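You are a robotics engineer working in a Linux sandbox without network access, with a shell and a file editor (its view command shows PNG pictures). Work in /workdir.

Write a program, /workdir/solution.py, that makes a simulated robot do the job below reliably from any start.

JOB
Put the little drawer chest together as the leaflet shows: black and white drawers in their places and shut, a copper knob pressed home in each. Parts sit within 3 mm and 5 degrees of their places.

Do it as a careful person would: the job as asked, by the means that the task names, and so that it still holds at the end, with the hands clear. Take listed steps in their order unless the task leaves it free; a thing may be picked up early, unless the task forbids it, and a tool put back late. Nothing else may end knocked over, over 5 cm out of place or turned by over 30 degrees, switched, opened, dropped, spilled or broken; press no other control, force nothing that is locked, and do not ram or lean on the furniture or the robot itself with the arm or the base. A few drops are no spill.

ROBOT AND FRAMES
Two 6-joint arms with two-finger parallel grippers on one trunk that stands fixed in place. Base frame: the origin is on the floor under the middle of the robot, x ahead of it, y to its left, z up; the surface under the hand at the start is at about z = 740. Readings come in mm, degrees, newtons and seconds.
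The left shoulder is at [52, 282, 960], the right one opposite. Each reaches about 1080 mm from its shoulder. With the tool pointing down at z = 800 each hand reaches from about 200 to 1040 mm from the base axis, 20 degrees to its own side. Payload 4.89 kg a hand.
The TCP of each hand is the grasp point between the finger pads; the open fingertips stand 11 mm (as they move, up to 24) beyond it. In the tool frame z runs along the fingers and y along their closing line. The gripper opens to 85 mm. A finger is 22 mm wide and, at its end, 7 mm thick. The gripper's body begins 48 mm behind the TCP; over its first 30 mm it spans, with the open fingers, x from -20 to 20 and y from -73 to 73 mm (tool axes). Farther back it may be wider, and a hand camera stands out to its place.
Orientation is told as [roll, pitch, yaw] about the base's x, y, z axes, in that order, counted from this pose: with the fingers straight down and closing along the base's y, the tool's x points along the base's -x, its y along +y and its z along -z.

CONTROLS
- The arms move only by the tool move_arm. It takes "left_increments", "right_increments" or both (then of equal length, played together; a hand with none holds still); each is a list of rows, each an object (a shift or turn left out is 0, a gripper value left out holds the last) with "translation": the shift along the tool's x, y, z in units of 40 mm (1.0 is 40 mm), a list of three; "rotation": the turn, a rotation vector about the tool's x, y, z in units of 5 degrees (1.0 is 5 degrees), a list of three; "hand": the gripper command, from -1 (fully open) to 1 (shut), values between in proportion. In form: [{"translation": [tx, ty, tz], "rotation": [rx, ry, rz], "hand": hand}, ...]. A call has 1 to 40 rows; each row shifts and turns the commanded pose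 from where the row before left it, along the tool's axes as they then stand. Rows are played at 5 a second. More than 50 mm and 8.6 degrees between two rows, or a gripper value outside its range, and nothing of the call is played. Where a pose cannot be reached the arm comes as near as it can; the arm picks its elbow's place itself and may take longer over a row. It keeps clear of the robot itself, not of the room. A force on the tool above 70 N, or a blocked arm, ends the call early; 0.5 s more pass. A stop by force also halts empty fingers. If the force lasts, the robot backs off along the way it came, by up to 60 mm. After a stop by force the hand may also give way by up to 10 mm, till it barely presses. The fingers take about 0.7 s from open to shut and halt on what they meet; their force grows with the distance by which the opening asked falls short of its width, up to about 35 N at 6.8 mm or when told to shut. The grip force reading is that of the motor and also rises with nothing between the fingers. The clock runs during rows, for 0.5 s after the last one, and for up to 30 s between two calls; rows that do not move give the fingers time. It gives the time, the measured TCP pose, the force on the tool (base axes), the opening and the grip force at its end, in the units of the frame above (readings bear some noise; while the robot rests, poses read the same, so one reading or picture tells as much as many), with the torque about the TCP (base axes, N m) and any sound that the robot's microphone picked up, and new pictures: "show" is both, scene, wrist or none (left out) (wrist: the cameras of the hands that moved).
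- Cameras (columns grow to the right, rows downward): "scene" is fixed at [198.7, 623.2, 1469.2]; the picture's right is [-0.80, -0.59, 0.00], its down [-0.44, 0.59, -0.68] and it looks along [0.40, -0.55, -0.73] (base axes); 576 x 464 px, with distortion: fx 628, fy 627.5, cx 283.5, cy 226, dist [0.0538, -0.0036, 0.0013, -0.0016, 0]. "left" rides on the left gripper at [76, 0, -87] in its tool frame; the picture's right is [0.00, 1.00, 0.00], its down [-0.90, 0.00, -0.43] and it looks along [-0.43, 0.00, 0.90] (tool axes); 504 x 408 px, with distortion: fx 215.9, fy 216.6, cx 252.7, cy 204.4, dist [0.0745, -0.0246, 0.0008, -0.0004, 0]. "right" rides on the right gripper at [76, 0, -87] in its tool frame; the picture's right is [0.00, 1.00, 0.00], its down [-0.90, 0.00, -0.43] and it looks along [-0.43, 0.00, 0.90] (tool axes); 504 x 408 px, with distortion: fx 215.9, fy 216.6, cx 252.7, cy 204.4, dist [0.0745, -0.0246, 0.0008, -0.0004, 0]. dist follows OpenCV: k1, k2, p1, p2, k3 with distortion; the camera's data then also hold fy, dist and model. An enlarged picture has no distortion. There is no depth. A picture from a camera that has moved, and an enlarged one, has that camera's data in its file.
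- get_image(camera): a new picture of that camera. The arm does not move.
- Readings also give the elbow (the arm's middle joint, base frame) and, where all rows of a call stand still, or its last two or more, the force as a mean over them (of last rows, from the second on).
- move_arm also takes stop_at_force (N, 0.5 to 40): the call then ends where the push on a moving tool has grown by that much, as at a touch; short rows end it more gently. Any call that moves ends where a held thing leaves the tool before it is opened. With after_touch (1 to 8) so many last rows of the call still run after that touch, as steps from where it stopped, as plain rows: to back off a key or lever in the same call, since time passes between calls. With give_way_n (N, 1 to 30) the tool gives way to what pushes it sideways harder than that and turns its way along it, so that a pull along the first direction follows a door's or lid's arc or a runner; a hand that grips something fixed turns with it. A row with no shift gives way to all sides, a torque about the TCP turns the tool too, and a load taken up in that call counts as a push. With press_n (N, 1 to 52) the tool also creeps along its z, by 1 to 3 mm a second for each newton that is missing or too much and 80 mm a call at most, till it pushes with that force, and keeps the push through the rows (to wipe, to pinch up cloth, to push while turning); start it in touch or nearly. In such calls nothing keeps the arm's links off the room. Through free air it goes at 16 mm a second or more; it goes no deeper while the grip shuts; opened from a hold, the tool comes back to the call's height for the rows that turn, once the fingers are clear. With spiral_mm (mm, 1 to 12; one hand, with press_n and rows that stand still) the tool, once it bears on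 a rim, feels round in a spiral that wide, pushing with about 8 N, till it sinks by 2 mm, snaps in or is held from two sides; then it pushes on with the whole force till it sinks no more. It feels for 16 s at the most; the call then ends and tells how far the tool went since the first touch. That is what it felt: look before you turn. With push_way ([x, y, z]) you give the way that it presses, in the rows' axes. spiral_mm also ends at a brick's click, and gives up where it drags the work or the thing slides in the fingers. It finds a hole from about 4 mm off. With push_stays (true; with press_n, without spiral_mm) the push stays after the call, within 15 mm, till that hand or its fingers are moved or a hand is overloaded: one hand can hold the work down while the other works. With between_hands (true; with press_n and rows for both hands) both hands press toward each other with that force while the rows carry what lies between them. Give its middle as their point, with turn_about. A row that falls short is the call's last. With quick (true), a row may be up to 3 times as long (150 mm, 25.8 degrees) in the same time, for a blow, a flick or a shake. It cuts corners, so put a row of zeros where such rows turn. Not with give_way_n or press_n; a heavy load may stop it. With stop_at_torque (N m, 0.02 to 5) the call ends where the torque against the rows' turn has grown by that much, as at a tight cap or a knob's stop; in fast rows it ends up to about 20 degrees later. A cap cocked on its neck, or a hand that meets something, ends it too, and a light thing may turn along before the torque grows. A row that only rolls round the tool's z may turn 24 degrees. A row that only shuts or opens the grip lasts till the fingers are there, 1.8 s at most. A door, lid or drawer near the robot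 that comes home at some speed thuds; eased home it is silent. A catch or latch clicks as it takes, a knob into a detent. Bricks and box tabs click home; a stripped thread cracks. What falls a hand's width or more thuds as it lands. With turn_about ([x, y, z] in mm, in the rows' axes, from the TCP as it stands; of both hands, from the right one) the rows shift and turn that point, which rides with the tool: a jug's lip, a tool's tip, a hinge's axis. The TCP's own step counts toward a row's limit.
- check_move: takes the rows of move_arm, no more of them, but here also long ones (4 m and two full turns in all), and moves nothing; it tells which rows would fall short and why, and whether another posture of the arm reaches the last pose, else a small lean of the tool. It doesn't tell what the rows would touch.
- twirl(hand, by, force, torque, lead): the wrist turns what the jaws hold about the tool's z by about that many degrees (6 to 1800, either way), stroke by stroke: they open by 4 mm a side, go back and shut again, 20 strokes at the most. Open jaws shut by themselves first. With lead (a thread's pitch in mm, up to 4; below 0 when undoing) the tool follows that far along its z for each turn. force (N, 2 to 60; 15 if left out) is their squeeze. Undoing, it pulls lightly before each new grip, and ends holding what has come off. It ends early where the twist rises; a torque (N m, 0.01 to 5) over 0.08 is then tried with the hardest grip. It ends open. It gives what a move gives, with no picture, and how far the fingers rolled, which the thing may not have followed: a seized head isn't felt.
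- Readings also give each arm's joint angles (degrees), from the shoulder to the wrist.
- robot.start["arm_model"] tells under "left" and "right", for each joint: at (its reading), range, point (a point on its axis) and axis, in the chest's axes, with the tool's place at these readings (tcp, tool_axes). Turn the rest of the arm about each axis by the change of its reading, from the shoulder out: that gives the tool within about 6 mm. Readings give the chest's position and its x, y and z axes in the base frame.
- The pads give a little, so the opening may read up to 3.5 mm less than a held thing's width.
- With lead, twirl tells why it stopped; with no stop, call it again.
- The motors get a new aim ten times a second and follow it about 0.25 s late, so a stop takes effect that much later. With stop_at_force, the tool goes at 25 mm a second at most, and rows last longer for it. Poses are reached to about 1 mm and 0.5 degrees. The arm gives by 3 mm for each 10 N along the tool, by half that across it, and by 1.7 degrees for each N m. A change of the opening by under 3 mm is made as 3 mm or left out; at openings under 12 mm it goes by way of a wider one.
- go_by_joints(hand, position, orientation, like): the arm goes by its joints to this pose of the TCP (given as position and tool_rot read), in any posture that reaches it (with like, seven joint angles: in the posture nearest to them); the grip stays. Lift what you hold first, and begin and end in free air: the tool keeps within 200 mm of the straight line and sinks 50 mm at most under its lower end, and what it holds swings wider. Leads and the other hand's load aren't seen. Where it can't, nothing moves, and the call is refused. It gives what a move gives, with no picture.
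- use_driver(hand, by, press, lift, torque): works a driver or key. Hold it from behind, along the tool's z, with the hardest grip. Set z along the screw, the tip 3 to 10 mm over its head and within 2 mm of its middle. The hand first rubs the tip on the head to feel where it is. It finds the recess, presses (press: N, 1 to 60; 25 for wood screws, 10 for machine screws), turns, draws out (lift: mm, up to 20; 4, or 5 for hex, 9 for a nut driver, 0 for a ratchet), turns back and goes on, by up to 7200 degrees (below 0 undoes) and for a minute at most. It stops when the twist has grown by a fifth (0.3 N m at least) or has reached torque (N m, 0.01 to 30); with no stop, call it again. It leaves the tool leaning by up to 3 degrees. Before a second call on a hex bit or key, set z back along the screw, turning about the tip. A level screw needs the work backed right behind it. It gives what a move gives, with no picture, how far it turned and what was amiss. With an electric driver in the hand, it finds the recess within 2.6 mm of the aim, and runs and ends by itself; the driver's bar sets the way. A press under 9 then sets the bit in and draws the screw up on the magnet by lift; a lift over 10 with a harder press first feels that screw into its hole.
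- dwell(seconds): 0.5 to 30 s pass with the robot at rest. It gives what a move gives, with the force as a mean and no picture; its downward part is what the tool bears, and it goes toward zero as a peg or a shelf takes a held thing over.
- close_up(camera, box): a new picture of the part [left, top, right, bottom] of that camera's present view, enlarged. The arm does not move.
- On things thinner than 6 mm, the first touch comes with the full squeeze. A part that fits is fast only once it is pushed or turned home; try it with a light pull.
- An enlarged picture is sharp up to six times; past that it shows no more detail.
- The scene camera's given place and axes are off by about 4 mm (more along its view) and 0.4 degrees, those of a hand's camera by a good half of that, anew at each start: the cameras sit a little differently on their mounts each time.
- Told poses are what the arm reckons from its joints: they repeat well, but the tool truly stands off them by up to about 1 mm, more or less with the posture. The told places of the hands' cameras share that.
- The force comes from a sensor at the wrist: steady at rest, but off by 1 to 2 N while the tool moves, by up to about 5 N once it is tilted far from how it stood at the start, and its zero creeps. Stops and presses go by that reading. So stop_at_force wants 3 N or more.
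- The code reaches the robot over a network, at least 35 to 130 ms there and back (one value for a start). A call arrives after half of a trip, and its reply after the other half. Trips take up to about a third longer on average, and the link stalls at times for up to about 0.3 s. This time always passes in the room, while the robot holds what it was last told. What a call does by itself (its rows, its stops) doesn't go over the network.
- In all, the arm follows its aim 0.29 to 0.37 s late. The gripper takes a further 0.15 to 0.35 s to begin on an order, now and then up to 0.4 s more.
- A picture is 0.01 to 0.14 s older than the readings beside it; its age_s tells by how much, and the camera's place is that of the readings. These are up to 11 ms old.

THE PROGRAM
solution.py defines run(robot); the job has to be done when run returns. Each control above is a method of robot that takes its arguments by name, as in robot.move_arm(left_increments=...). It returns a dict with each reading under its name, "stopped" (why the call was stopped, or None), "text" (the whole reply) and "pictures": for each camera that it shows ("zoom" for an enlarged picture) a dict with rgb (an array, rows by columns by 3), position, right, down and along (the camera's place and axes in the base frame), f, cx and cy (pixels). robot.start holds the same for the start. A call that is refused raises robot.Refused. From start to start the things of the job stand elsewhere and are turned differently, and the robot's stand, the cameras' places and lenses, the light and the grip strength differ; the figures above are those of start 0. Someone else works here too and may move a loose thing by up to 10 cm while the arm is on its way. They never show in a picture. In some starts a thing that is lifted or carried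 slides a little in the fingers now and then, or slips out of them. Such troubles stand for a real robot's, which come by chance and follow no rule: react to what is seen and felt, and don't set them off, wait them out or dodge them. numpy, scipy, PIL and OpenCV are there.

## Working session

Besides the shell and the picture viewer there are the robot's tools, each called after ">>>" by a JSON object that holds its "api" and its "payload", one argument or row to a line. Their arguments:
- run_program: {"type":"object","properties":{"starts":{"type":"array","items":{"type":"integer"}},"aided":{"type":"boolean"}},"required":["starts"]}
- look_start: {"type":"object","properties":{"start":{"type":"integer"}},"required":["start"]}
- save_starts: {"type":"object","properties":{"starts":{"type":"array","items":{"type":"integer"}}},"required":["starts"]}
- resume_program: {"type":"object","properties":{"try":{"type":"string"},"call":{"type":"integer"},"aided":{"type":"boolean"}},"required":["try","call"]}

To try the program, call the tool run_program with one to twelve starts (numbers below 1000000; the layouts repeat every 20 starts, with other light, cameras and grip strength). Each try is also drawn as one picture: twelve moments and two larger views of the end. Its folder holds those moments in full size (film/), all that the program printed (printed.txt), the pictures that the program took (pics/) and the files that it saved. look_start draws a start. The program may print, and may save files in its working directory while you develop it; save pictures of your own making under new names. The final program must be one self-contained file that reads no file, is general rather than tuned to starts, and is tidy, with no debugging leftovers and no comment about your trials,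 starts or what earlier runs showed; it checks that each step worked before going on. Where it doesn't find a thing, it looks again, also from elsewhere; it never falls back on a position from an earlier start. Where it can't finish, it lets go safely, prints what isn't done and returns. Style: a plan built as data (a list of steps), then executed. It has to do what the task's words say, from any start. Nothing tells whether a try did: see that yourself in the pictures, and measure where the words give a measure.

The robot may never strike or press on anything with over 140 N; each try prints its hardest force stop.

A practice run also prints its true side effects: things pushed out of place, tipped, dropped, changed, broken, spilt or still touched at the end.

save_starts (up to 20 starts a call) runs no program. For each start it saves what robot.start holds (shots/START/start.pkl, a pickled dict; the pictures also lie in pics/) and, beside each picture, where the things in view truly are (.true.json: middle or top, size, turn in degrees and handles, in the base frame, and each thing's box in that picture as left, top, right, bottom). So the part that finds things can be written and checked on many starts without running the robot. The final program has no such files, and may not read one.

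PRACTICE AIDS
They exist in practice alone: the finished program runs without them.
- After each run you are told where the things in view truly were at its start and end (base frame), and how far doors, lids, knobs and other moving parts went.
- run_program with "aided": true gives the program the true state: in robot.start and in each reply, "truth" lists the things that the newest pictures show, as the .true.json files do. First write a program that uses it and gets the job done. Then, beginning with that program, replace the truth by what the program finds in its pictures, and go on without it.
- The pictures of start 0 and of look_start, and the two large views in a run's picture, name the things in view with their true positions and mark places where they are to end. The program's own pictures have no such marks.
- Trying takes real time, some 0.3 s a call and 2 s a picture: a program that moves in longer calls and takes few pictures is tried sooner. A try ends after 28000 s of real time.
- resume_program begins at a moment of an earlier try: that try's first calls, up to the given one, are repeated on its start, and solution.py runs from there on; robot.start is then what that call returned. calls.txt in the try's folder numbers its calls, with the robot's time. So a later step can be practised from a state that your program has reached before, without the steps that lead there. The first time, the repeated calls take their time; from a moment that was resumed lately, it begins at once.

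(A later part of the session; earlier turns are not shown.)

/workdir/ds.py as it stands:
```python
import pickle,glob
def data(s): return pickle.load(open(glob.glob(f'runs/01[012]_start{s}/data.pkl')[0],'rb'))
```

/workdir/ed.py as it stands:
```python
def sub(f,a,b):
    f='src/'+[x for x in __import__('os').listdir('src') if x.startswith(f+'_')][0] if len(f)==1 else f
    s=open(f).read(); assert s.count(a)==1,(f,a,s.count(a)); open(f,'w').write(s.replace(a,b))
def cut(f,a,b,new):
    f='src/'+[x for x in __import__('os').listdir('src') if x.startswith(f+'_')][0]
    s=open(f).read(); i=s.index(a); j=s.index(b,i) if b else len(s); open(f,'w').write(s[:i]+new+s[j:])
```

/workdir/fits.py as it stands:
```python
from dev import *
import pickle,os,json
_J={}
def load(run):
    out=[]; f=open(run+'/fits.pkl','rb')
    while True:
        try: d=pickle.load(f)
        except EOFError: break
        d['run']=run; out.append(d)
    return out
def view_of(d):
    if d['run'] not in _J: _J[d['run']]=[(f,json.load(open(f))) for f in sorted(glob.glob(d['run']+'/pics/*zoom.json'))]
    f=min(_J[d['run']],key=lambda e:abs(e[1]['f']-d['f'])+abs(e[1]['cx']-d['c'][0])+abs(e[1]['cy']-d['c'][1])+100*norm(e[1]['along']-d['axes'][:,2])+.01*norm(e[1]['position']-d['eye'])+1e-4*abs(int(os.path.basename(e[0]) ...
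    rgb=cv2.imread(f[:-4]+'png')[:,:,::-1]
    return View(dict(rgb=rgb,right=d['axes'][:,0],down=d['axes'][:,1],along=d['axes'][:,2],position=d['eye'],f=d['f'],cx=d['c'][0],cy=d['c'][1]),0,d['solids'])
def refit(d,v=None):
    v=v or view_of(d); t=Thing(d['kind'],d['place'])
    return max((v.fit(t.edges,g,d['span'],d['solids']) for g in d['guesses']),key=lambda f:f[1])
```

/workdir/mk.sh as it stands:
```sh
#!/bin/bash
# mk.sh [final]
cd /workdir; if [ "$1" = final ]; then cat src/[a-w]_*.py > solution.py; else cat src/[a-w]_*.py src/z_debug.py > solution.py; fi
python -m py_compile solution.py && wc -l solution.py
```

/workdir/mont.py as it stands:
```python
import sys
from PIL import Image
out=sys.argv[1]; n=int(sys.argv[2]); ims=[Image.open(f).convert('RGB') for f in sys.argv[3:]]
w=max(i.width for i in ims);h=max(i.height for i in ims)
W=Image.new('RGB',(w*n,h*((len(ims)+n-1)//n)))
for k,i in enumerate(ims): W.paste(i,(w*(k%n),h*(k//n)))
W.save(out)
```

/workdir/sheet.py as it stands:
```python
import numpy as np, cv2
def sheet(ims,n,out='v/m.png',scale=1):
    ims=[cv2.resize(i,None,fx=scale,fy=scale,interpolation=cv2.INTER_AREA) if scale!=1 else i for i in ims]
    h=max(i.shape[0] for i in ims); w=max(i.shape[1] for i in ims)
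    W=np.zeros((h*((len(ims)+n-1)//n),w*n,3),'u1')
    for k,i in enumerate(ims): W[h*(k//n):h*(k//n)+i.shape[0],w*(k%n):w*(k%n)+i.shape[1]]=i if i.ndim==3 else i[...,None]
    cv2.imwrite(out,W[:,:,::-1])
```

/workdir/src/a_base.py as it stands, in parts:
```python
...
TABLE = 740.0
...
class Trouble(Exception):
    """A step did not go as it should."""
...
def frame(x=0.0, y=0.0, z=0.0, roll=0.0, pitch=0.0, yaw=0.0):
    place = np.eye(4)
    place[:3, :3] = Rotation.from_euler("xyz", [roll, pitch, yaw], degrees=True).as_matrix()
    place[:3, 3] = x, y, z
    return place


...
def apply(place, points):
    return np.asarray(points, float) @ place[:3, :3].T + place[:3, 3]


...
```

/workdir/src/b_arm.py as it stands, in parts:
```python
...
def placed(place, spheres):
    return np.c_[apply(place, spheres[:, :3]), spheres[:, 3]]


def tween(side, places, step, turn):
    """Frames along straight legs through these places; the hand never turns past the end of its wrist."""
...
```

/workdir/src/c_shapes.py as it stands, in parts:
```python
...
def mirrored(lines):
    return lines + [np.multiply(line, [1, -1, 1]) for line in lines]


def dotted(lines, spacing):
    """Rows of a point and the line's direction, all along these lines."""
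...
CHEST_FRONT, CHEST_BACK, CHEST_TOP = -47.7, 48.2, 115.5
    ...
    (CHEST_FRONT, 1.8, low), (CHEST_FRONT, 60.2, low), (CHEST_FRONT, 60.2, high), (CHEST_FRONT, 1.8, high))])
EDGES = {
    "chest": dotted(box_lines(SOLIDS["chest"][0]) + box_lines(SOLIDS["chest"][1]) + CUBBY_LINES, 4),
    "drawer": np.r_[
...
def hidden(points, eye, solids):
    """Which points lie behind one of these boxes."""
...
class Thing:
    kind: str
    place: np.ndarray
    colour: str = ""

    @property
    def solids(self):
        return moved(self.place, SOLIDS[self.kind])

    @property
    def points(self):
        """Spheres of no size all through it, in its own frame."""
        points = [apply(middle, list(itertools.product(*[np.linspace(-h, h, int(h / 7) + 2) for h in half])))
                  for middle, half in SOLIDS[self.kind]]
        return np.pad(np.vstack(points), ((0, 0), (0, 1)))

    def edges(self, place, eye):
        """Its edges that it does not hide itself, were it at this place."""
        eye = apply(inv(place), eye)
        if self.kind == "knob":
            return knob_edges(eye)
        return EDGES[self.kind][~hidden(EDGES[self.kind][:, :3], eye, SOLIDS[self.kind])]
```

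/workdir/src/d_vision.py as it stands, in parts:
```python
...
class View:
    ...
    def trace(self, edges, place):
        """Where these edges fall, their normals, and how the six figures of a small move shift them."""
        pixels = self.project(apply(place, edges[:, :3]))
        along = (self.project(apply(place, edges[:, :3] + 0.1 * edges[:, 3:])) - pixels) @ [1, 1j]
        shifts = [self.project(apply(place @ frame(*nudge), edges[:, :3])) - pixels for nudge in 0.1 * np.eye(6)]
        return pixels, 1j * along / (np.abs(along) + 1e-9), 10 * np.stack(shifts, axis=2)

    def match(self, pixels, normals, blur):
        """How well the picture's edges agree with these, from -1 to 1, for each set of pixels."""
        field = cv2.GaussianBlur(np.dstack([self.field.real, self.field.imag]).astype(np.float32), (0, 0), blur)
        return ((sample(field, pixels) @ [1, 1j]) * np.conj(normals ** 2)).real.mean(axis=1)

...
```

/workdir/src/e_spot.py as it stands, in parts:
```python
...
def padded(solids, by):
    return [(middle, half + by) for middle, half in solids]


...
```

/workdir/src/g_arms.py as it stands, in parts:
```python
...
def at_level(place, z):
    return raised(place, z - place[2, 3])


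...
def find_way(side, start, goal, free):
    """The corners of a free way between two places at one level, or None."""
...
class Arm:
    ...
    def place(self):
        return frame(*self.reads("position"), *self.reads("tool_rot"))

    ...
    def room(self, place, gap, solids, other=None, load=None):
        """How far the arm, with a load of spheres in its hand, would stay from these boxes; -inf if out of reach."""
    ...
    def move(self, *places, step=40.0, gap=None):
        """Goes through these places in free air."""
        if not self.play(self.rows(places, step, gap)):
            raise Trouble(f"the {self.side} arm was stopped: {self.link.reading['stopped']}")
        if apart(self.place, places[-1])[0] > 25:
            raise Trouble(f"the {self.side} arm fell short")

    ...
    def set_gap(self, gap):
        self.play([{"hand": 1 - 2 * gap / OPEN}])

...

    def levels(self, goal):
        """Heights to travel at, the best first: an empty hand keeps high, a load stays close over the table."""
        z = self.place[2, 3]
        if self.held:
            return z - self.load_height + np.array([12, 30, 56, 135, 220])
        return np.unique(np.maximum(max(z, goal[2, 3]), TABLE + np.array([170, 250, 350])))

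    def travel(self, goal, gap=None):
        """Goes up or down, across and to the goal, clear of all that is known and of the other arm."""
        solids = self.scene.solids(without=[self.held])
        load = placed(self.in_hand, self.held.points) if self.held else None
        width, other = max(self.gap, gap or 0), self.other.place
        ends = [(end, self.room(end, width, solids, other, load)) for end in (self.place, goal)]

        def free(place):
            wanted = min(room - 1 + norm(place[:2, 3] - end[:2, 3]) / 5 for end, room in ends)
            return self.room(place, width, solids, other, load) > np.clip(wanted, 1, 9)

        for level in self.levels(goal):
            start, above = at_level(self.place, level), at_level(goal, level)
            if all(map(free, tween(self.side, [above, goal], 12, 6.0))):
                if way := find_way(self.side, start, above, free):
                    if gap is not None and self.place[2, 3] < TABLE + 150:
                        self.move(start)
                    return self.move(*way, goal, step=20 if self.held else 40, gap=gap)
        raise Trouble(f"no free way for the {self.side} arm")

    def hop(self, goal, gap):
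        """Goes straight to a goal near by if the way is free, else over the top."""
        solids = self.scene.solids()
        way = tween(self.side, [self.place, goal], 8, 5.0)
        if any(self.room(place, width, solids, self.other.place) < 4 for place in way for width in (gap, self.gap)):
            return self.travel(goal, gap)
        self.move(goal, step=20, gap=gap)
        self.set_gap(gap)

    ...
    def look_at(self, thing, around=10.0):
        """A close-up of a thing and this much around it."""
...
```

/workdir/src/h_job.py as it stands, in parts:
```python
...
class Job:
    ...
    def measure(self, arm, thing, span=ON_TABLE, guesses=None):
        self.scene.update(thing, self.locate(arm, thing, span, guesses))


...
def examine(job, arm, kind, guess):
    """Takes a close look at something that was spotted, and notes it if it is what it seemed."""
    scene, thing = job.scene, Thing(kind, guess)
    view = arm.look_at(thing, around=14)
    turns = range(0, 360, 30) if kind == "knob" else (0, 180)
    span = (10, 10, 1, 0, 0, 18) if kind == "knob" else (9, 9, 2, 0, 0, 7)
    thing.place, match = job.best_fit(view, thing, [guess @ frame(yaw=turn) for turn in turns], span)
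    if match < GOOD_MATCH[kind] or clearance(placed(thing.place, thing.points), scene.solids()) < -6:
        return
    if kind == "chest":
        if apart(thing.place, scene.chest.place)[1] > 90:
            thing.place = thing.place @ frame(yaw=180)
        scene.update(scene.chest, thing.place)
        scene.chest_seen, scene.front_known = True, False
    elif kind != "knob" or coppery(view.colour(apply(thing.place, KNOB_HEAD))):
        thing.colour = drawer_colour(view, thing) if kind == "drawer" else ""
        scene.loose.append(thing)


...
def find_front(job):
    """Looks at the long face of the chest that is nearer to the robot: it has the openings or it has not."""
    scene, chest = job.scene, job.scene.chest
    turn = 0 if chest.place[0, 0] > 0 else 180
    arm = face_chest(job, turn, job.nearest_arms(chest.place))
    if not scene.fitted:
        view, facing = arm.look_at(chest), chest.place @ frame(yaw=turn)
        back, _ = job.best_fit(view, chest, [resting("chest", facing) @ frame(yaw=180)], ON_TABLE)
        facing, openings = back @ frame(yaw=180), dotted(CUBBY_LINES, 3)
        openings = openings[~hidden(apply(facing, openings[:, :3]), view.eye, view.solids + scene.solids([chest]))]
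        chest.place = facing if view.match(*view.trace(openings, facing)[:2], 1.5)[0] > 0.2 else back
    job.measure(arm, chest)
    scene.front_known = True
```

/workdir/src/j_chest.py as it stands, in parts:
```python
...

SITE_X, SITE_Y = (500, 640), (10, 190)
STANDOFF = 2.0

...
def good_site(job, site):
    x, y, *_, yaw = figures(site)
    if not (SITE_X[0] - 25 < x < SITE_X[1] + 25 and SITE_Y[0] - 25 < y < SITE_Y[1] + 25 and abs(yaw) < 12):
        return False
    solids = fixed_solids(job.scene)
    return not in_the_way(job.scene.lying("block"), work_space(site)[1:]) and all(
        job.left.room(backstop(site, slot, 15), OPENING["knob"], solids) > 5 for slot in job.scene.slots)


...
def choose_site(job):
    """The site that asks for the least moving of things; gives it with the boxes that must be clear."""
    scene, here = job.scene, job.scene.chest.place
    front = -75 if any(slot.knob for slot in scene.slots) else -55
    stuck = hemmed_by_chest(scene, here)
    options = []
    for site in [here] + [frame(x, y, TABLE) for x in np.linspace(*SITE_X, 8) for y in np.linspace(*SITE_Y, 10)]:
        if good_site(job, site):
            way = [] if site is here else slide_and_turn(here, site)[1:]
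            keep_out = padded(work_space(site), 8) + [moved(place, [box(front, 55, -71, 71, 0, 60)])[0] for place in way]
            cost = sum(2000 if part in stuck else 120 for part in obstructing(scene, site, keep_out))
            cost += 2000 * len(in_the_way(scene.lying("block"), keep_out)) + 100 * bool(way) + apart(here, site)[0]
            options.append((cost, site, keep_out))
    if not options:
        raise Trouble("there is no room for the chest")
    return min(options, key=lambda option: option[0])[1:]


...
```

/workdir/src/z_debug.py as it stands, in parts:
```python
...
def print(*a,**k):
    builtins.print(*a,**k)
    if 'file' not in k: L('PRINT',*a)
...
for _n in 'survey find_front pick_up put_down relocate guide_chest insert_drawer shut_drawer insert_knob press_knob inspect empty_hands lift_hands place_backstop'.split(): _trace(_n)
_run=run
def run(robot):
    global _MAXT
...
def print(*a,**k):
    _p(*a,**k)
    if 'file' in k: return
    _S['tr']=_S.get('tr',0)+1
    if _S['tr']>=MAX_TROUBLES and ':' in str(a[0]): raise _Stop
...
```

View /workdir/runs/020_start4/film.png

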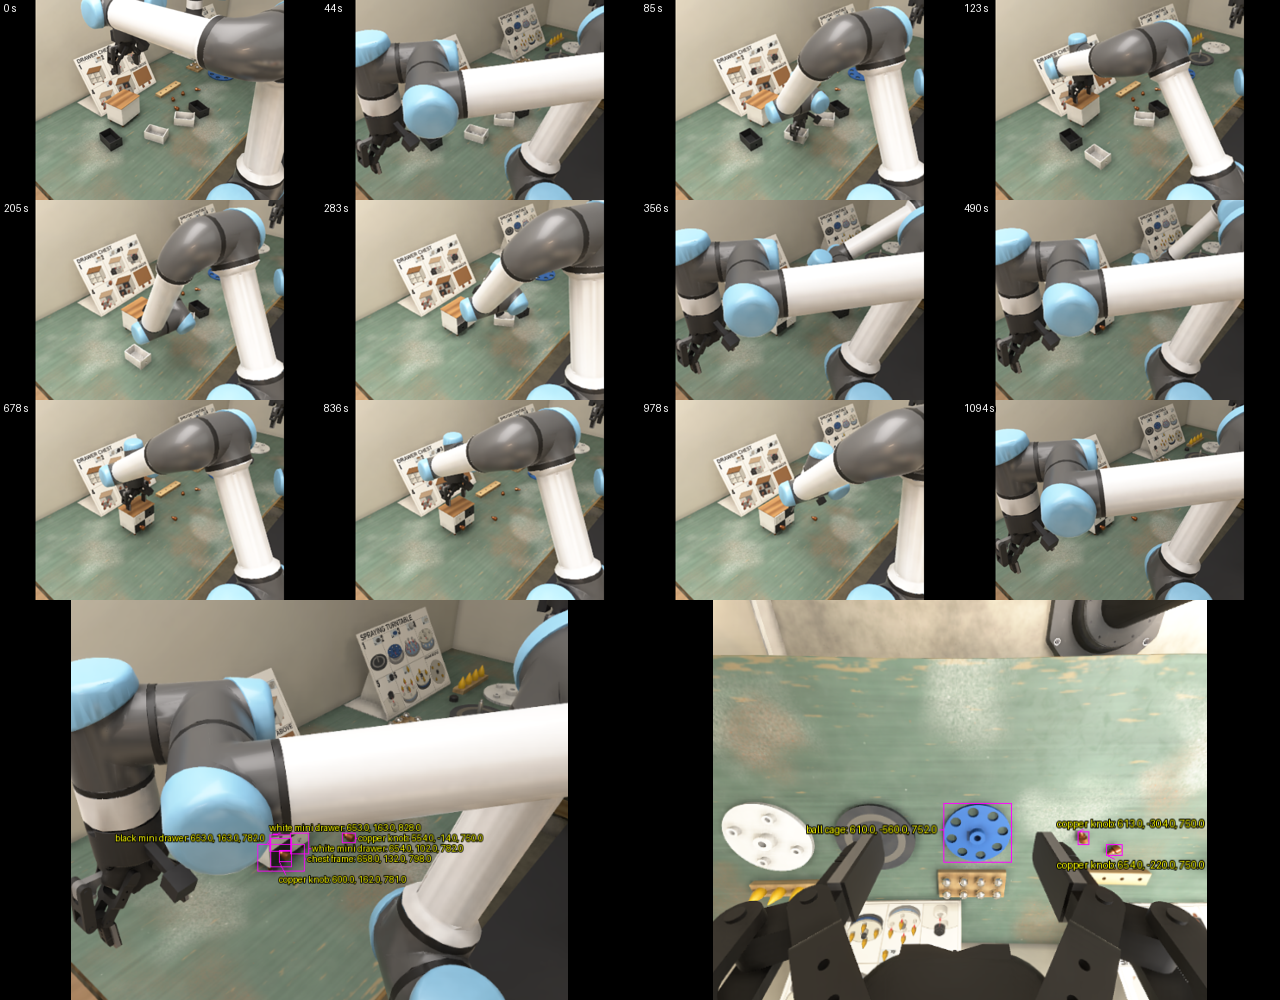

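```bash
cd /workdir && sed -n '/^\[4[0-9]\]/,/^\[128\]/p' runs/020_start1/log.txt | cut -c1-220 | sed "s/\['stopped in row.*/STOP/" | head -90; ls runs/020_start1/*.jpg | sed -n 30,70p | tr '\n' ' '
```

```text
[40]   fit chest  0.58 [553.8  46.9 740.9  -0.    0.  -31.7] d [-0.5 -0.   0.9  0.   0.1] err [-0.2  0.9  0.9]
[40] guide_chest [560.  50. 740.   0.   0.   0.] t 73.0
[42]   fit chest  0.72 [554.   46.6 741.2  -0.    0.  -31.9] d [ 0.4 -0.2  1.2  0.  -0.1] err [0.  0.6 1.2]
[44]   fit chest  0.66 [554.1  46.6 741.   -0.    0.  -31.9] d [ 0.1  0.1  1.   0.  -0. ] err [0.1 0.6 1. ]
[45]    mv l {'stop_at_force': 4} [554.4  46.6 866.9] [  0.1   0.1 -31.6] F [-0.2  0.4  0.9] gap 85.2 ["stopped in row 11 (left hand): the force on the tool changed by as much as was asked; the commanded pose now lies on
[46]    mv l {'press_n': 13} [554.4  46.4 866.7] [  0.1   0.  -31.7] F [-2.8  2.8 14. ] gap 85.7 []
[47]    mv l {'press_n': 13} [561.   49.3 866.8] [-0.1  0.  -0.7] F [-0.7  0.4 13.6] gap 85.7 []
[50]   fit chest  0.71 [560.   49.3 741.   -0.    0.   -0.6] d [-1.   0.2  1.   0.   0.1] err [-0.   0.3  1. ]
[50] find_front t 90.6
[52]   fit chest  0.88 [559.9  49.7 740.5  -0.   -0.  179.4] d [ 0.1 -0.4  0.5 -0.   0. ] err [-0.1  0.7  0.5]
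[53]   fit chest  0.53 [559.5  49.6 740.6  -0.    0.   -0.5] d [-0.4 -0.1  0.6  0.   0.1] err [-0.5  0.6  0.6]
[53] insert_drawer bottom left t 93.6
[57]   fit chest  0.51 [559.8  49.8 740.2   0.    0.   -0.3] d [0.3 0.2 0.2 0.  0.2] err [-0.2  0.8  0.2]
[57] pick_up right drawer[438. 297.] [-21.4   0.   32.1   0.  -25.    0. ] t 109.3
[60]   fit drawer  0.85 [437.6 296.7 740.6   0.    0.   38.5] d [-0.5 -0.4  0.6  0.   0.1] err [-0.4 -0.3  0.6]
[62]    mv r {'stop_at_force': 7} [421.3 283.7 772.3] [  0.1 -25.   38.3] F [-0.3  0.   1.3] gap 73.9 []
[63]   fit drawer  0.82 [437.6 296.6 740.5  -0.    0.   38.6] d [ 0.  -0.   0.5  0.   0.1] err [-0.4 -0.4  0.5]
[66]   fit drawer HELD 0.73 [438.2 297.3 752.7   0.   -0.1  38.5] d [1.5 0.  0.6 0.1 0.2] err [0.2 0.2 0.7]
[68]   fit drawer HELD 0.72 [443.9  82.  760.2  -0.1  -0.   -0.2] d [-0.2  0.  -0.   0.  -0. ] err [0.9 0.1 0.2]
[70]   fit drawer HELD 0.72 [451.7  81.9 760.1  -0.3  -0.   -0.1] d [-0.  -0.1 -0.   0.   0. ] err [0.7 1.  0.1]
[75]    mv r {'stop_at_force': 7} [463.9  81.8 791.4] [  0.6 -25.3  -0.6] F [-1.4  0.3  1.3] gap 56.4 []
[76]   fit chest  0.11 [560.4  46.9 740.9   0.    0.   -0.4] d [ 0.7 -2.9  0.7  0.  -0.1] err [-20.6  -1.1   0.9]
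[77] TROUBLE in insert_drawer the chest is not where it was expected
[77] PRINT put in the bottom left drawer: the chest is not where it was expected
[77] empty_hands t 142.0
[78]   fit drawer HELD 0.75 [421.5  81.6 759.8   0.2   0.2  -0.1] d [ 0.1  0.  -0.  -0.1 -0. ] err [ 0.5  0.5 -0.2]
[78] put_down right [430. 210. 740.   0.   0.   0.] t 142.0
[80]   fit drawer HELD 0.72 [430.7 210.5 751.5   0.1  -0.1  -0.2] d [ 0. -0.  0.  0. -0.] err [0.7 0.5 0.5]
[82]    mv r {'stop_at_force': 4} [407.4 210.4 772.9] [ -0.1 -25.3   0.2] F [-0.6 -0.1  2.3] gap 56.4 ["stopped in row 6 (right hand): the force on the tool changed by as much as was asked; the commanded pose now lies on
[86]   fit drawer  0.86 [429.8 210.6 740.5   0.    0.    0.2] d [-0.7  0.2  0.5  0.  -0.1] err [0.8 0.6 0.5]
[86] lift_hands t 155.2
[89] survey t 166.3
[92]   fit drawer  0.88 [429.4 211.  741.4   0.   -0.    0.1] d  err [0.4 1.  1.4]
[93]   fit drawer  0.84 [608.4 216.  741.5  -0.   -0.  -21.9] d  err [-0.6  1.   1.5]
[94]   fit knob  0.80 [715.4 -20.9 749.9  -0.   -0.  -82.9] d  err [ 0.4  1.1 -0.1]
[97]   fit knob  0.79 [746.9 150.2 749.8  -0.    0.  142.9] d  err [-0.1  0.2 -0.2]
[100]   fit chest  0.96 [581.4  48.5 740.7  -0.   -0.   -2.9] d  err [0.4 0.5 0.7]
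[101]   fit knob  0.76 [ 748.4 -130.8  750.     0.    -0.  -172.1] d  err [ 0.4  0.2 -0. ]
[104]   fit drawer  0.87 [ 525.2 -105.1  741.4   -0.     0.    -5.8] d  err [0.2 0.9 1.4]
[108]   fit block  0.96 [ 689.6 -199.6  739.7   -0.     0.   -89.8] d  
[109]   fit drawer  0.74 [ 473.2 -227.   741.3    0.    -0.    -7. ] d  err [-0.8  0.   1.3]
[110]   fit knob  0.74 [ 543.3 -321.6  749.9    0.    -0.  -178.7] d  err [ 0.3 -0.6 -0.1]
[116]   scene [('drawer', 'black', [429.0, 211.0, 0.0]), ('drawer', 'white', [608.0, 216.0, -22.0]), ('knob', '', [715.0, -21.0, -83.0]), ('knob', '', [747.0, 150.0, 143.0]), ('knob', '', [748.0, -131.0, -172.0]), ('draw
[116] find_front t 212.5
[119]   fit chest  0.86 [580.9  48.6 740.8   0.   -0.  177.1] d [ 0.5 -0.   0.8 -0.   0. ] err [-0.1  0.6  0.8]
[120]   fit chest  0.53 [580.5  48.5 740.9  -0.    0.   -2.9] d [-0.4 -0.   0.9  0.  -0. ] err [-0.5  0.5  0.9]
[120] insert_drawer bottom left t 223.8
[124]   fit chest  0.50 [580.7  48.9 740.4   0.    0.   -2.8] d [0.2 0.3 0.4 0.  0.1] err [-0.3  0.9  0.4]
[124] pick_up right drawer[429. 211.] [-21.4   0.   32.1   0.  -25.    0. ] t 239.3
[127]   fit drawer  0.03 [431.1 201.3 745.8   0.   -0.   -1.9] d [ 1.7 -9.7  5.8 -0.  -2. ] err [33.1 54.3  5.8]
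[127] TROUBLE in pick_up the drawer is not where it was expected
[127] TROUBLE in insert_drawer the drawer is not where it was expected
[127] PRINT put in the bottom left drawer: the drawer is not where it was expected
[127] lift_hands t 244.2
[130] survey t 255.2
[133]   fit drawer  0.89 [398.5 147.1 740.8  -0.    0.   -2.1] d  err [0.5 0.1 0.8]
[134]   fit drawer  0.76 [608.5 216.  741.4  -0.   -0.  -21.9] d  err [-0.5  1.   1.4]
[135]   fit knob  0.81 [715.3 -20.8 749.9  -0.   -0.  -82.9] d  err [ 0.3  1.2 -0.1]
[138]   fit knob  0.77 [747.1 150.3 749.8  -0.    0.  143.1] d  err [ 0.1  0.3 -0.2]
[141]   fit chest  0.96 [581.3  48.5 740.6   0.    0.  177.1] d  err [0.3 0.5 0.6]
[142]   fit knob  0.76 [ 748.4 -130.9  750.     0.    -0.  -172. ] d  err [ 0.4  0.1 -0. ]
[145]   fit drawer  0.88 [ 525.2 -105.2  741.2   -0.     0.    -5.8] d  err [0.2 0.8 1.2]
[149]   fit block  0.96 [ 689.5 -199.3  739.8   -0.    -0.    90.1] d  
[150]   fit drawer  0.73 [ 473.2 -226.8  741.3    0.    -0.    -7. ] d  err [-0.8  0.2  1.3]
[151]   fit knob  0.74 [ 543.2 -321.4  750.     0.     0.  -178.8] d  err [ 0.2 -0.4 -0. ]
[157]   scene [('drawer', 'black', [398.0, 147.0, -2.0]), ('drawer', 'white', [609.0, 216.0, -22.0]), ('knob', '', [715.0, -21.0, -83.0]), ('knob', '', [747.0, 150.0, 143.0]), ('knob', '', [748.0, -131.0, -172.0]), ('dra
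[157] find_front t 301.8
[160]   fit chest  0.87 [580.9  48.4 740.6  -0.   -0.  177. ] d [ 0.5  0.1  0.6 -0.  -0. ] err [-0.1  0.4  0.6]
[161]   fit chest  0.88 [581.   48.4 740.7   0.   -0.  177. ] d [-0.2  0.   0.7 -0.   0. ] err [0.  0.4 0.7]
[161] guide_chest [580.  30. 740.   0.   0.   0.] t 313.2
[163]   fit chest  0.94 [580.9  48.3 740.8   0.   -0.  177.1] d [ 0.1  0.1  0.8 -0.   0. ] err [-0.1  0.3  0.8]
[165]   fit chest  0.91 [581.2  48.4 740.7  -0.   -0.  177.1] d [-0.3 -0.1  0.7 -0.  -0. ] err [0.2 0.4 0.7]
[166]    mv l {'stop_at_force': 4} [581.9  48.1 866.9] [ 0.  -0.1 -2.9] F [-0.3 -0.8  0.9] gap 85.2 ["stopped in row 11 (left hand): the force on the tool changed by as much as was asked; the commanded pose now lies on t
[167]    mv l {'press_n': 13} [581.9  48.1 866.8] [ 0.  -0.1 -2.9] F [-2.7  0.9 11.7] gap 85.7 []
[168]    mv l {'press_n': 13} [581.1  30.  866.3] [  -0.1    0.  -179.6] F [-1.5  0.7 15.1] gap 85.9 []
[171]   fit chest  0.94 [581.7  29.4 741.2  -0.   -0.   -0. ] d [ 0.6 -0.8  1.2 -0.  -0.4] err [0.7 0.4 1.2]
[171] find_front t 336.6
[174]   fit chest  0.86 [581.8  29.8 740.2  -0.    0.  179.9] d [-0.1 -0.4  0.2  0.  -0.1] err [0.8 0.8 0.2]
[175]   fit chest  0.87 [581.4  29.9 740.3   0.    0.    0.1] d [-0.4  0.1  0.3  0.   0.2] err [0.4 0.9 0.3]
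[175] insert_drawer bottom left t 350.7
[178]   fit chest  0.87 [581.6  29.8 740.2  -0.    0.    0.1] d [ 0.1 -0.1  0.2  0.   0. ] err [0.6 0.8 0.2]
[178] pick_up right drawer[398. 147.] [-21.4   0.   32.1   0.  -25.    0. ] t 353.9
[181]   fit drawer  0.87 [398.6 147.2 740.8   0.    0.   -2. ] d [0.1 0.1 0.8 0.  0. ] err [0.6 0.2 0.8]
[183]    mv r {'stop_at_force': 7} [376.6 148.7 772.7] [  0.4 -24.9  -2. ] F [-0.5  0.   1.5] gap 74.4 []
[184]   fit drawer  0.81 [398.6 146.9 740.9  -0.   -0.   -2. ] d [ 0.  -0.3  0.9 -0.  -0. ] err [ 0.6 -0.1  0.9]
[187]   fit drawer HELD 0.68 [399.2 148.4 752.4   0.2   0.2  -2.2] d [ 0.6 -0.1 -0.   0.2 -0.2] err [0.2 0.3 0.4]
[189]   fit drawer HELD 0.70 [465.2  59.9 761.3  -0.5  -0.2   0. ] d [ 0.2 -0.  -0.1 -0.2  0. ] err [1.1 0.1 0.3]
[191]   fit drawer HELD 0.70 [472.8  60.6 759.8   0.2   0.1   0. ] d [ 0.1 -0.1 -0.  -0.1  0. ] err [0.8 0.6 0.8]
[195]    mv r {'stop_at_force': 7} [485.7  60.8 792.9] [  0.4 -25.   -0.1] F [-0.6  0.3  1.5] gap 56.4 []
[196]   fit chest  0.85 [581.9  29.7 740.3  -0.    0.    0.2] d [ 0.3 -0.1  0.1  0.   0.1] err [-0.1  0.7  0.3]
runs/020_start1/f0092_drawer.jpg runs/020_start1/f0093_drawer.jpg runs/020_start1/f0094_knob.jpg runs/020_start1/f0097_knob.jpg runs/020_start1/f0100_chest.jpg runs/020_start1/f0101_knob.jpg runs/020_start1/f0104_drawer.jpg runs/020_start1/f0108_block.jpg runs/020_start1/f0109_drawer.jpg runs/020_start1/f0110_knob.jpg runs/020_start1/f0119_chest.jpg runs/020_start1/f0120_chest.jpg runs/020_start1/f0124_chest.jpg runs/020_start1/f0127_drawer.jpg runs/020_start1/f0133_drawer.jpg runs/020_start1/f0134_drawer.jpg runs/020_start1/f0135_knob.jpg runs/020_start1/f0138_knob.jpg runs/020_start1/f0141_chest.jpg runs/020_start1/f0142_knob.jpg runs/020_start1/f0145_drawer.jpg runs/020_start1/f0149_block.jpg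 runs/020_start1/f0150_drawer.jpg runs/020_start1/f0151_knob.jpg runs/020_start1/f0160_chest.jpg runs/020_start1/f0161_chest.jpg runs/020_start1/f0163_chest.jpg runs/020_start1/f0165_chest.jpg runs/020_start1/f0171_chest.jpg runs/020_start1/f0174_chest.jpg runs/020_start1/f0175_chest.jpg runs/020_start1/f0178_chest.jpg runs/020_start1/f0181_drawer.jpg runs/020_start1/f0184_drawer.jpg runs/020_start1/f0187_drawer.jpg runs/020_start1/f0189_drawer.jpg runs/020_start1/f0191_drawer.jpg runs/020_start1/f0196_chest.jpg runs/020_start1/f0198_chest.jpg runs/020_start1/f0203_chest.jpg runs/020_start1/f0204_drawer.jpg 
```

```bash
cd /workdir && grep -n "scene\|guide_chest\|relocate" runs/020_start4/log.txt | cut -c1-500 | head -12; grep "scene" runs/020_start1/log.txt | tail -1 | cut -c1-900; cat dev.py | head -40
```

```text
13:[35]   scene [('drawer', 'black', [663.0, 290.0, -9.0]), ('drawer', 'white', [535.0, 136.0, 17.0]), ('knob', '', [595.0, -86.0, -9.0]), ('knob', '', [659.0, -139.0, -38.0]), ('drawer', 'white', [505.0, -30.0, 33.0]), ('drawer', 'black', [499.0, -142.0, -18.0]), ('knob', '', [652.0, -220.0, -51.0]), ('block', '', [741.0, -199.0, 90.0]), ('knob', '', [614.0, -303.0, -153.0]), ('chest', '', [745.0, 135.0, 6.0])] [[[1045.0, 196.0], [1043.0, 508.0]], [[842.0, -217.0], [837.0, 109.0]]]
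17:[39] relocate   t 72.6
29:[58] guide_chest [640. 130. 740.   0.   0.   0.] t 104.9
166:[317]   scene [('knob', '', [611.0, 148.0, 1.0]), ('knob', '', [553.0, -14.0, -0.0]), ('knob', '', [652.0, -220.0, -50.0]), ('block', '', [741.0, -199.0, -90.0]), ('chest', '', [657.0, 132.0, -1.0]), ('drawer', 'black', [653.0, 162.0, -0.0]), ('knob', '', [600.0, 162.0, 0.0]), ('drawer', 'white', [652.0, 101.0, -1.0]), ('drawer', 'white', [652.0, 162.0, -1.0]), ('drawer', 'black', [653.0, 101.0, -0.0])] [[[1049.0, 195.0], [1041.0, 563.0]], [[845.0, -219.0], [834.0, 209.0]], [[1045.0, -561.0]
169:[320] guide_chest [657.3 132.2 739.6  -0.    0.   -0.5] t 575.0
178:[332] guide_chest [657.1 132.1 739.8   0.    0.   -0.5] t 593.3
187:[344] guide_chest [657.4 132.2 739.8  -0.    0.   -0.4] t 611.5
196:[356] guide_chest [657.  132.2 739.6  -0.    0.   -0.5] t 629.9
205:[368] guide_chest [657.2 132.4 739.7  -0.    0.   -0.4] t 648.4
214:[380] guide_chest [657.2 132.3 739.6   0.    0.   -0.5] t 666.5
223:[392] guide_chest [657.5 132.1 739.6  -0.    0.   -0.5] t 684.8
232:[404] guide_chest [657.5 132.2 739.7   0.    0.   -0.4] t 703.0
[357]   scene [('knob', '', [747.0, 150.0, 143.0]), ('knob', '', [716.0, -21.0, -83.0]), ('knob', '', [748.0, -131.0, -172.0]), ('block', '', [690.0, -199.0, -90.0]), ('knob', '', [543.0, -321.0, -179.0]), ('chest', '', [590.0, 30.0, -0.0]), ('drawer', 'black', [585.0, 61.0, -0.0]), ('drawer', 'white', [585.0, -1.0, -0.0]), ('drawer', 'white', [584.0, 61.0, 0.0]), ('drawer', 'black', [586.0, -1.0, -0.0])] [[[798.0, -182.0], [798.0, 246.0]], [[1002.0, 185.0], [994.0, 555.0]], [[993.0, -550.0], [994.0, -196.0]], [[992.0, 186.0], [994.0, 554.0]]]
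import glob,types,sys,time
import numpy as np, cv2
from sheet import sheet
from ds import data
np.set_printoptions(precision=2,suppress=True,linewidth=170)
exec(''.join(open(f).read() for f in sorted(glob.glob('src/[a-w]_*.py'))))
def draw(view,thing,place,solids=(),edges=None,im=None):
    if im is None: im=view.rgb.astype('u1').copy()
    E=thing.edges(place,view.eye) if edges is None else edges
    P=apply(place,E[:,:3]); P=P[~hidden(P,view.eye,solids)]
    for a in view.project(P): cv2.circle(im,(int(a[0]*16),int(a[1]*16)),16,(255,0,255),-1,cv2.LINE_AA,4)
    return im
def label(im,t): cv2.putText(im,t,(5,22),0,.7,(255,0,0),2); return im
def tkind(t):
    n=t['name']; return 'chest' if n=='chest frame' else 'drawer' if 'mini drawer' in n else 'knob' if n=='copper knob' else 'block' if n=='knob block' else None
def tplace(t):
    k=tkind(t); return frame(*t['centre'][:2],TABLE+RESTING_HEIGHT[k],yaw=t['yaw']+(90 if k in('chest','drawer') else 0))
def calib(D,h):
    p=D['fing'][h][2]; v=View(p,0,[]); E=finger_edges(p['gap'])
    pl,sc=v.fit(lambda *a:E,p['hand'],(8,8,8,.3,.3,.3))
    return -(inv(p['hand'])@pl)[:3,3],sc,figures(inv(p['hand'])@pl)
def mkview(p,cal): return View(p,p['hand'][:3,:3]@cal[p['side']],moved(p['hand'],hand_solids(p['gap'])))
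```

```bash
cd /workdir && python mont.py v/m.png 3 runs/020_start1/f0039_chest.jpg runs/020_start1/f0052_chest.jpg runs/020_start1/f0160_chest.jpg runs/020_start1/f0174_chest.jpg runs/020_start1/f0175_chest.jpg runs/020_start1/f0076_chest.jpg; cat t6.py; cat t7.py; grep -A2 "find_front" runs/01[4-9]*/log.txt runs/020*/log.txt | grep "fit chest" | awk '{print $1,$4}' | tr '\n' ' ' | sed 's/runs\///g; s/\/log.txt//g' | cut -c1-2500
```

```text
from fits import *
ims=[]
for a in sys.argv[1:]:
    run,n=a.split(':'); run=glob.glob('runs/'+run+'*')[0]
    for d in [d for d in load(run) if d['n']==int(n)]:
      v=view_of(d); t=Thing(d['kind'],d['place'])
      for pl in (d['guesses'][0 if d['held'] else len(d['guesses'])//2],refit(d,v)[0]):
        E=t.edges(pl,v.eye); P=apply(pl,E[:,:3]); sg=E[:,:3]-apply(inv(pl),v.eye); E=E[v.shows(P)&~hidden(P,v.eye,d['solids'])&(np.abs((sg*E[:,3:]).sum(1))<.94*norm(sg,axis=1))]; lw=np.abs(E[:,3])>.7
        print(n,d['kind'],figures(pl),lw.sum(),(~lw).sum(),np.array([v.match(*v.trace(g,pl)[:2],.5)[0] for g in (E[lw],E[~lw]) if len(g)]))
        im=v.rgb.astype('u1').copy(); px,nm,_=v.trace(E,pl); f=cv2.GaussianBlur(np.dstack([v.field.real,v.field.imag]).astype('f4'),(0,0),.5); q=((sample(f,px)@[1,1j])*np.conj(nm**2)).real[0]
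        for a,w in zip(px,q): cv2.circle(im,(int(a[0]*16),int(a[1]*16)),24,(0,255,0) if w>.4 else (255,0,0),-1,cv2.LINE_AA,4)
        ims.append(im)
      ims.append(np.uint8(np.dstack([np.abs(v.field)]*3)*255))
sheet(ims,3)
from fits import *
runs=sys.argv[1:]
for run in runs:
  t0=time.time(); D=load(run)
  for d in D:
    if tuple(d['span'])==(8,8,1,0,0,8): d['span']=ON_TABLE
    pl,m=refit(d)
    dd=apart(pl,d['place'])
    if max(m,d['m'])>.35 and (abs(m-d['m'])>.08 or dd[0]>1.2 or dd[1]>3):
        c=apply(pl,[0,0,{'chest':58,'drawer':22,'knob':0,'block':8}[d['kind']]])
        print(run[5:],d['n'],d['kind'],d['held'],f"{d['m']:.2f}->{m:.2f}",np.array(dd),c-d['truth'][0]['centre'] if d['truth'] else '')
  print(run,len(D),time.time()-t0)
014_start119-[37] 0.88 014_start119-[66] 0.88 014_start119-[108] 0.87 014_start119-[159] 0.88 014_start119-[209] 0.86 014_start119-[260] 0.87 014_start119-[311] 0.88 014_start119-[361] 0.88 015_start17-[39] 0.85 015_start19-[37] 0.83 015_start19-[67] 0.84 016_start17-[39] 0.84 016_start17-[93] 0.83 016_start17-[105] 0.85 016_start19-[37] 0.83 016_start19-[67] 0.82 016_start19-[105] 0.85 016_start19-[143] 0.84 017_start19-[37] 0.83 017_start19-[89] 0.83 017_start19-[101] 0.85 017_start19-[136] 0.83 018_start19-[37] 0.82 018_start19-[89] 0.75 018_start19-[101] 0.83 019_start1-[38] 0.56 019_start1-[50] 0.50 019_start1-[62] 0.88 019_start1-[191] 0.86 019_start1-[258] 0.85 019_start1-[321] 0.88 019_start2-[38] 0.43 019_start2-[71] 0.42 019_start2-[104] 0.42 019_start2-[137] 0.42 019_start3-[38] 0.51 019_start3-[50] 0.47 019_start3-[63] 0.85 019_start3-[185] 0.85 019_start3-[214] 0.84 019_start3-[243] 0.84 019_start4-[38] 0.48 019_start4-[68] 0.88 019_start4-[232] 0.77 019_start4-[296] 0.78 019_start4-[308] 0.83 019_start4-[365] 0.85 020_start1-[39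] 0.89 020_start1-[40] 0.58 020_start1-[52] 0.88 020_start1-[53] 0.53 020_start1-[119] 0.86 020_start1-[120] 0.53 020_start1-[160] 0.87 020_start1-[161] 0.88 020_start1-[174] 0.86 020_start1-[175] 0.87 020_start1-[359] 0.84 020_start4-[38] 0.86 020_start4-[39] 0.86 020_start4-[72] 0.86 020_start4-[73] 0.87 020_start4-[320] 0.90 020_start4-[332] 0.91 020_start4-[344] 0.91 020_start4-[356] 0.91 020_start4-[368] 0.90 020_start4-[380] 0.90 020_start4-[392] 0.91 020_start4-[404] 0.91 020_start4-[416] 0.91 020_start4-[428] 0.90 020_start4-[440] 0.90 020_start4-[452] 0.91 020_start4-[464] 0.92 020_start4-[476] 0.90 020_start4-[488] 0.91 020_start4-[500] 0.91 020_start4-[512] 0.91 020_start4-[524] 0.91 020_start4-[536] 0.90 020_start4-[548] 0.92 020_start4-[560] 0.91 020_start4-[572] 0.91 020_start4-[584] 0.90 020_start4-[596] 0.90 020_start4-[608] 0.90 020_start4-[620] 0.90 020_start4-[632] 0.90 020_start4-[644] 0.90 020_start4-[656] 0.90 
```

View /workdir/v/m.png

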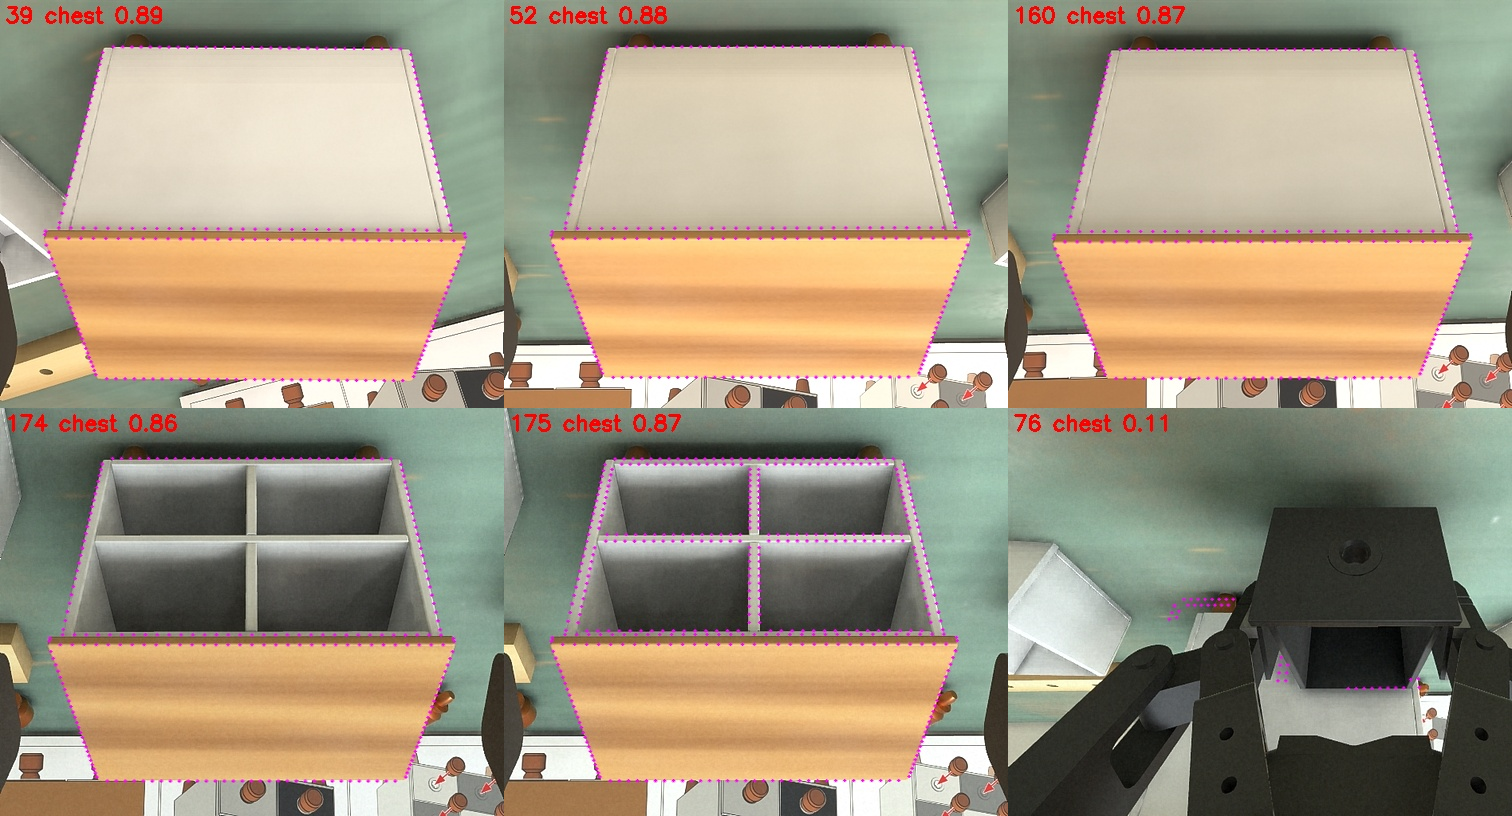

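```bash
cd /workdir && cat > /tmp/e.py <<'EOF'
from ed import *
sub('c','''EDGES = {
    "chest"''','''DIVIDER_LINES = mirrored([((CHEST_FRONT, 1.8, 22), (CHEST_FRONT, 1.8, 102)), ((CHEST_FRONT, 4, 62), (CHEST_FRONT, 56, 62)),
                          ((CHEST_FRONT, 4, 65.5), (CHEST_FRONT, 56, 65.5))])
EDGES = {
    "chest"''')
sub('c','''    colour: str = ""

''','''    colour: str = ""
    seen_from: np.ndarray = None

''')
cut('h','        facing, openings = back','    job.measure(arm, chest)','''        facing, cross = back @ frame(yaw=180), dotted(DIVIDER_LINES, 3)
        cross = cross[~hidden(apply(facing, cross[:, :3]), view.eye, view.solids + scene.solids([chest]))]
        chest.place = facing if view.match(*view.trace(cross, facing)[:2], 1.5)[0] > 0.3 else back
''')
sub('h','it has the openings or it has not','it has the dividers or it has not')
sub('h','''    view = arm.look_at(thing, around=14)
''','''    view = arm.look_at(thing, around=14)
    thing.seen_from = view.eye
''')
sub('h','''        scene.chest_seen, scene.front_known = True, False
''','''        scene.chest_seen, scene.front_known = True, False
        cover = padded([solid for part in [scene.chest, *scene.fitted] for solid in part.solids], 3)
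        scene.loose = [part for part in scene.loose if not hidden(part.place[None, :3, 3], part.seen_from, cover)[0]]
''')
cut('g','    def levels(self, goal):','    def hop(','''    def levels(self, goal):
        """Heights to travel at, the best first: an empty hand keeps high, a load stays close over the table."""
        z = self.place[2, 3]
        if self.held:
            return z - self.load_height + np.array([12, 30, 56, 135, 220])
        return max(z, goal[2, 3], TABLE + 170), TABLE + 250, TABLE + 170, TABLE + 350

    def travel(self, goal, gap=None):
        """Goes up or down, across and to the goal, clear of all that is known and of the other arm."""
        solids, other = self.scene.solids(without=[self.held]), self.other.place
        load = placed(self.in_hand, self.held.points) if self.held else None
        width = self.gap if gap is None else gap
        ends = [(end, self.room(end, width, solids, other, load)) for end in (self.place, goal)]

        def free(place):
            wanted = min(room - 1 + norm(place[:2, 3] - end[:2, 3]) / 5 for end, room in ends)
            return self.room(place, width, solids, other, load) > np.clip(wanted, 1, 9)

        for level in self.levels(goal):
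            start, above = at_level(self.place, level), at_level(goal, level)
            down = tween(self.side, [self.place, start], 12, 6.0) if level < self.place[2, 3] else []
            if all(map(free, down + tween(self.side, [above, goal], 12, 6.0))):
                if way := find_way(self.side, start, above, free):
                    if abs(width - self.gap) > 3:
                        self.move(start)
                        self.set_gap(gap)
                    return self.move(*way, goal, step=20 if self.held else 40)
        raise Trouble(f"no free way for the {self.side} arm")

''')
sub('j','SITE_X, SITE_Y = (500, 640), (10, 190)\n','SITE_X, SITE_Y = (500, 620), (10, 190)\nCREEP = 45.0\n')
sub('j','SITE_X[0] - 25 < x < SITE_X[1] + 25 and','SITE_X[0] - 25 < x < SITE_X[1] + CREEP + 15 and')
sub('j','        if good_site(job, site):\n','        if good_site(job, site) and good_site(job, site @ frame(CREEP)):\n')
sub('j','np.linspace(*SITE_X, 8)','np.linspace(*SITE_X, 7)')
sub('z','_run=run\n','''_travel=Arm.travel
def travel(self,goal,gap=None):
    st=dict(side=self.side,reading={k:v for k,v in self.link.reading.items() if k.startswith(('left_','right_'))},goal=goal,gap=gap,in_hand=self.in_hand,held=self.held.kind if self.held else None,things=[(t.kind,t.place,t is self.held) for t in self.scene.things],leaflets=self.scene.leaflets)
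    try: return _travel(self,goal,gap)
    except Trouble as e:
        if 'no free' in str(e): pickle.dump(st,open(f"way{_S['n']}.pkl",'wb'))
        raise
Arm.travel=travel
_run=run
''')
EOF
python /tmp/e.py 2>&1 || PYTHONPATH=. python /tmp/e.py; ./mk.sh
cat > t8.py <<'EOF'
from fits import *
for run,ns in (('020_start1',(39,52,119,160,174)),('020_start4',(38,72))):
  for d in load('runs/'+run):
    if d['n'] in ns:
      v=view_of(d); f=d['place']@frame(yaw=180); c=dotted(DIVIDER_LINES,3); c=c[~hidden(apply(f,c[:,:3]),v.eye,d['solids'])]
      print(run,d['n'],len(c),v.match(*v.trace(c,f)[:2],1.5))
EOF
python t8.py
```

```text
1562 solution.py
020_start1 39 122 [-0.01]
020_start1 52 122 [-0.01]
020_start1 119 122 [-0.01]
020_start1 160 122 [-0.01]
020_start1 174 122 [0.7]
020_start4 38 122 [-0.01]
020_start4 72 122 [0.74]
```

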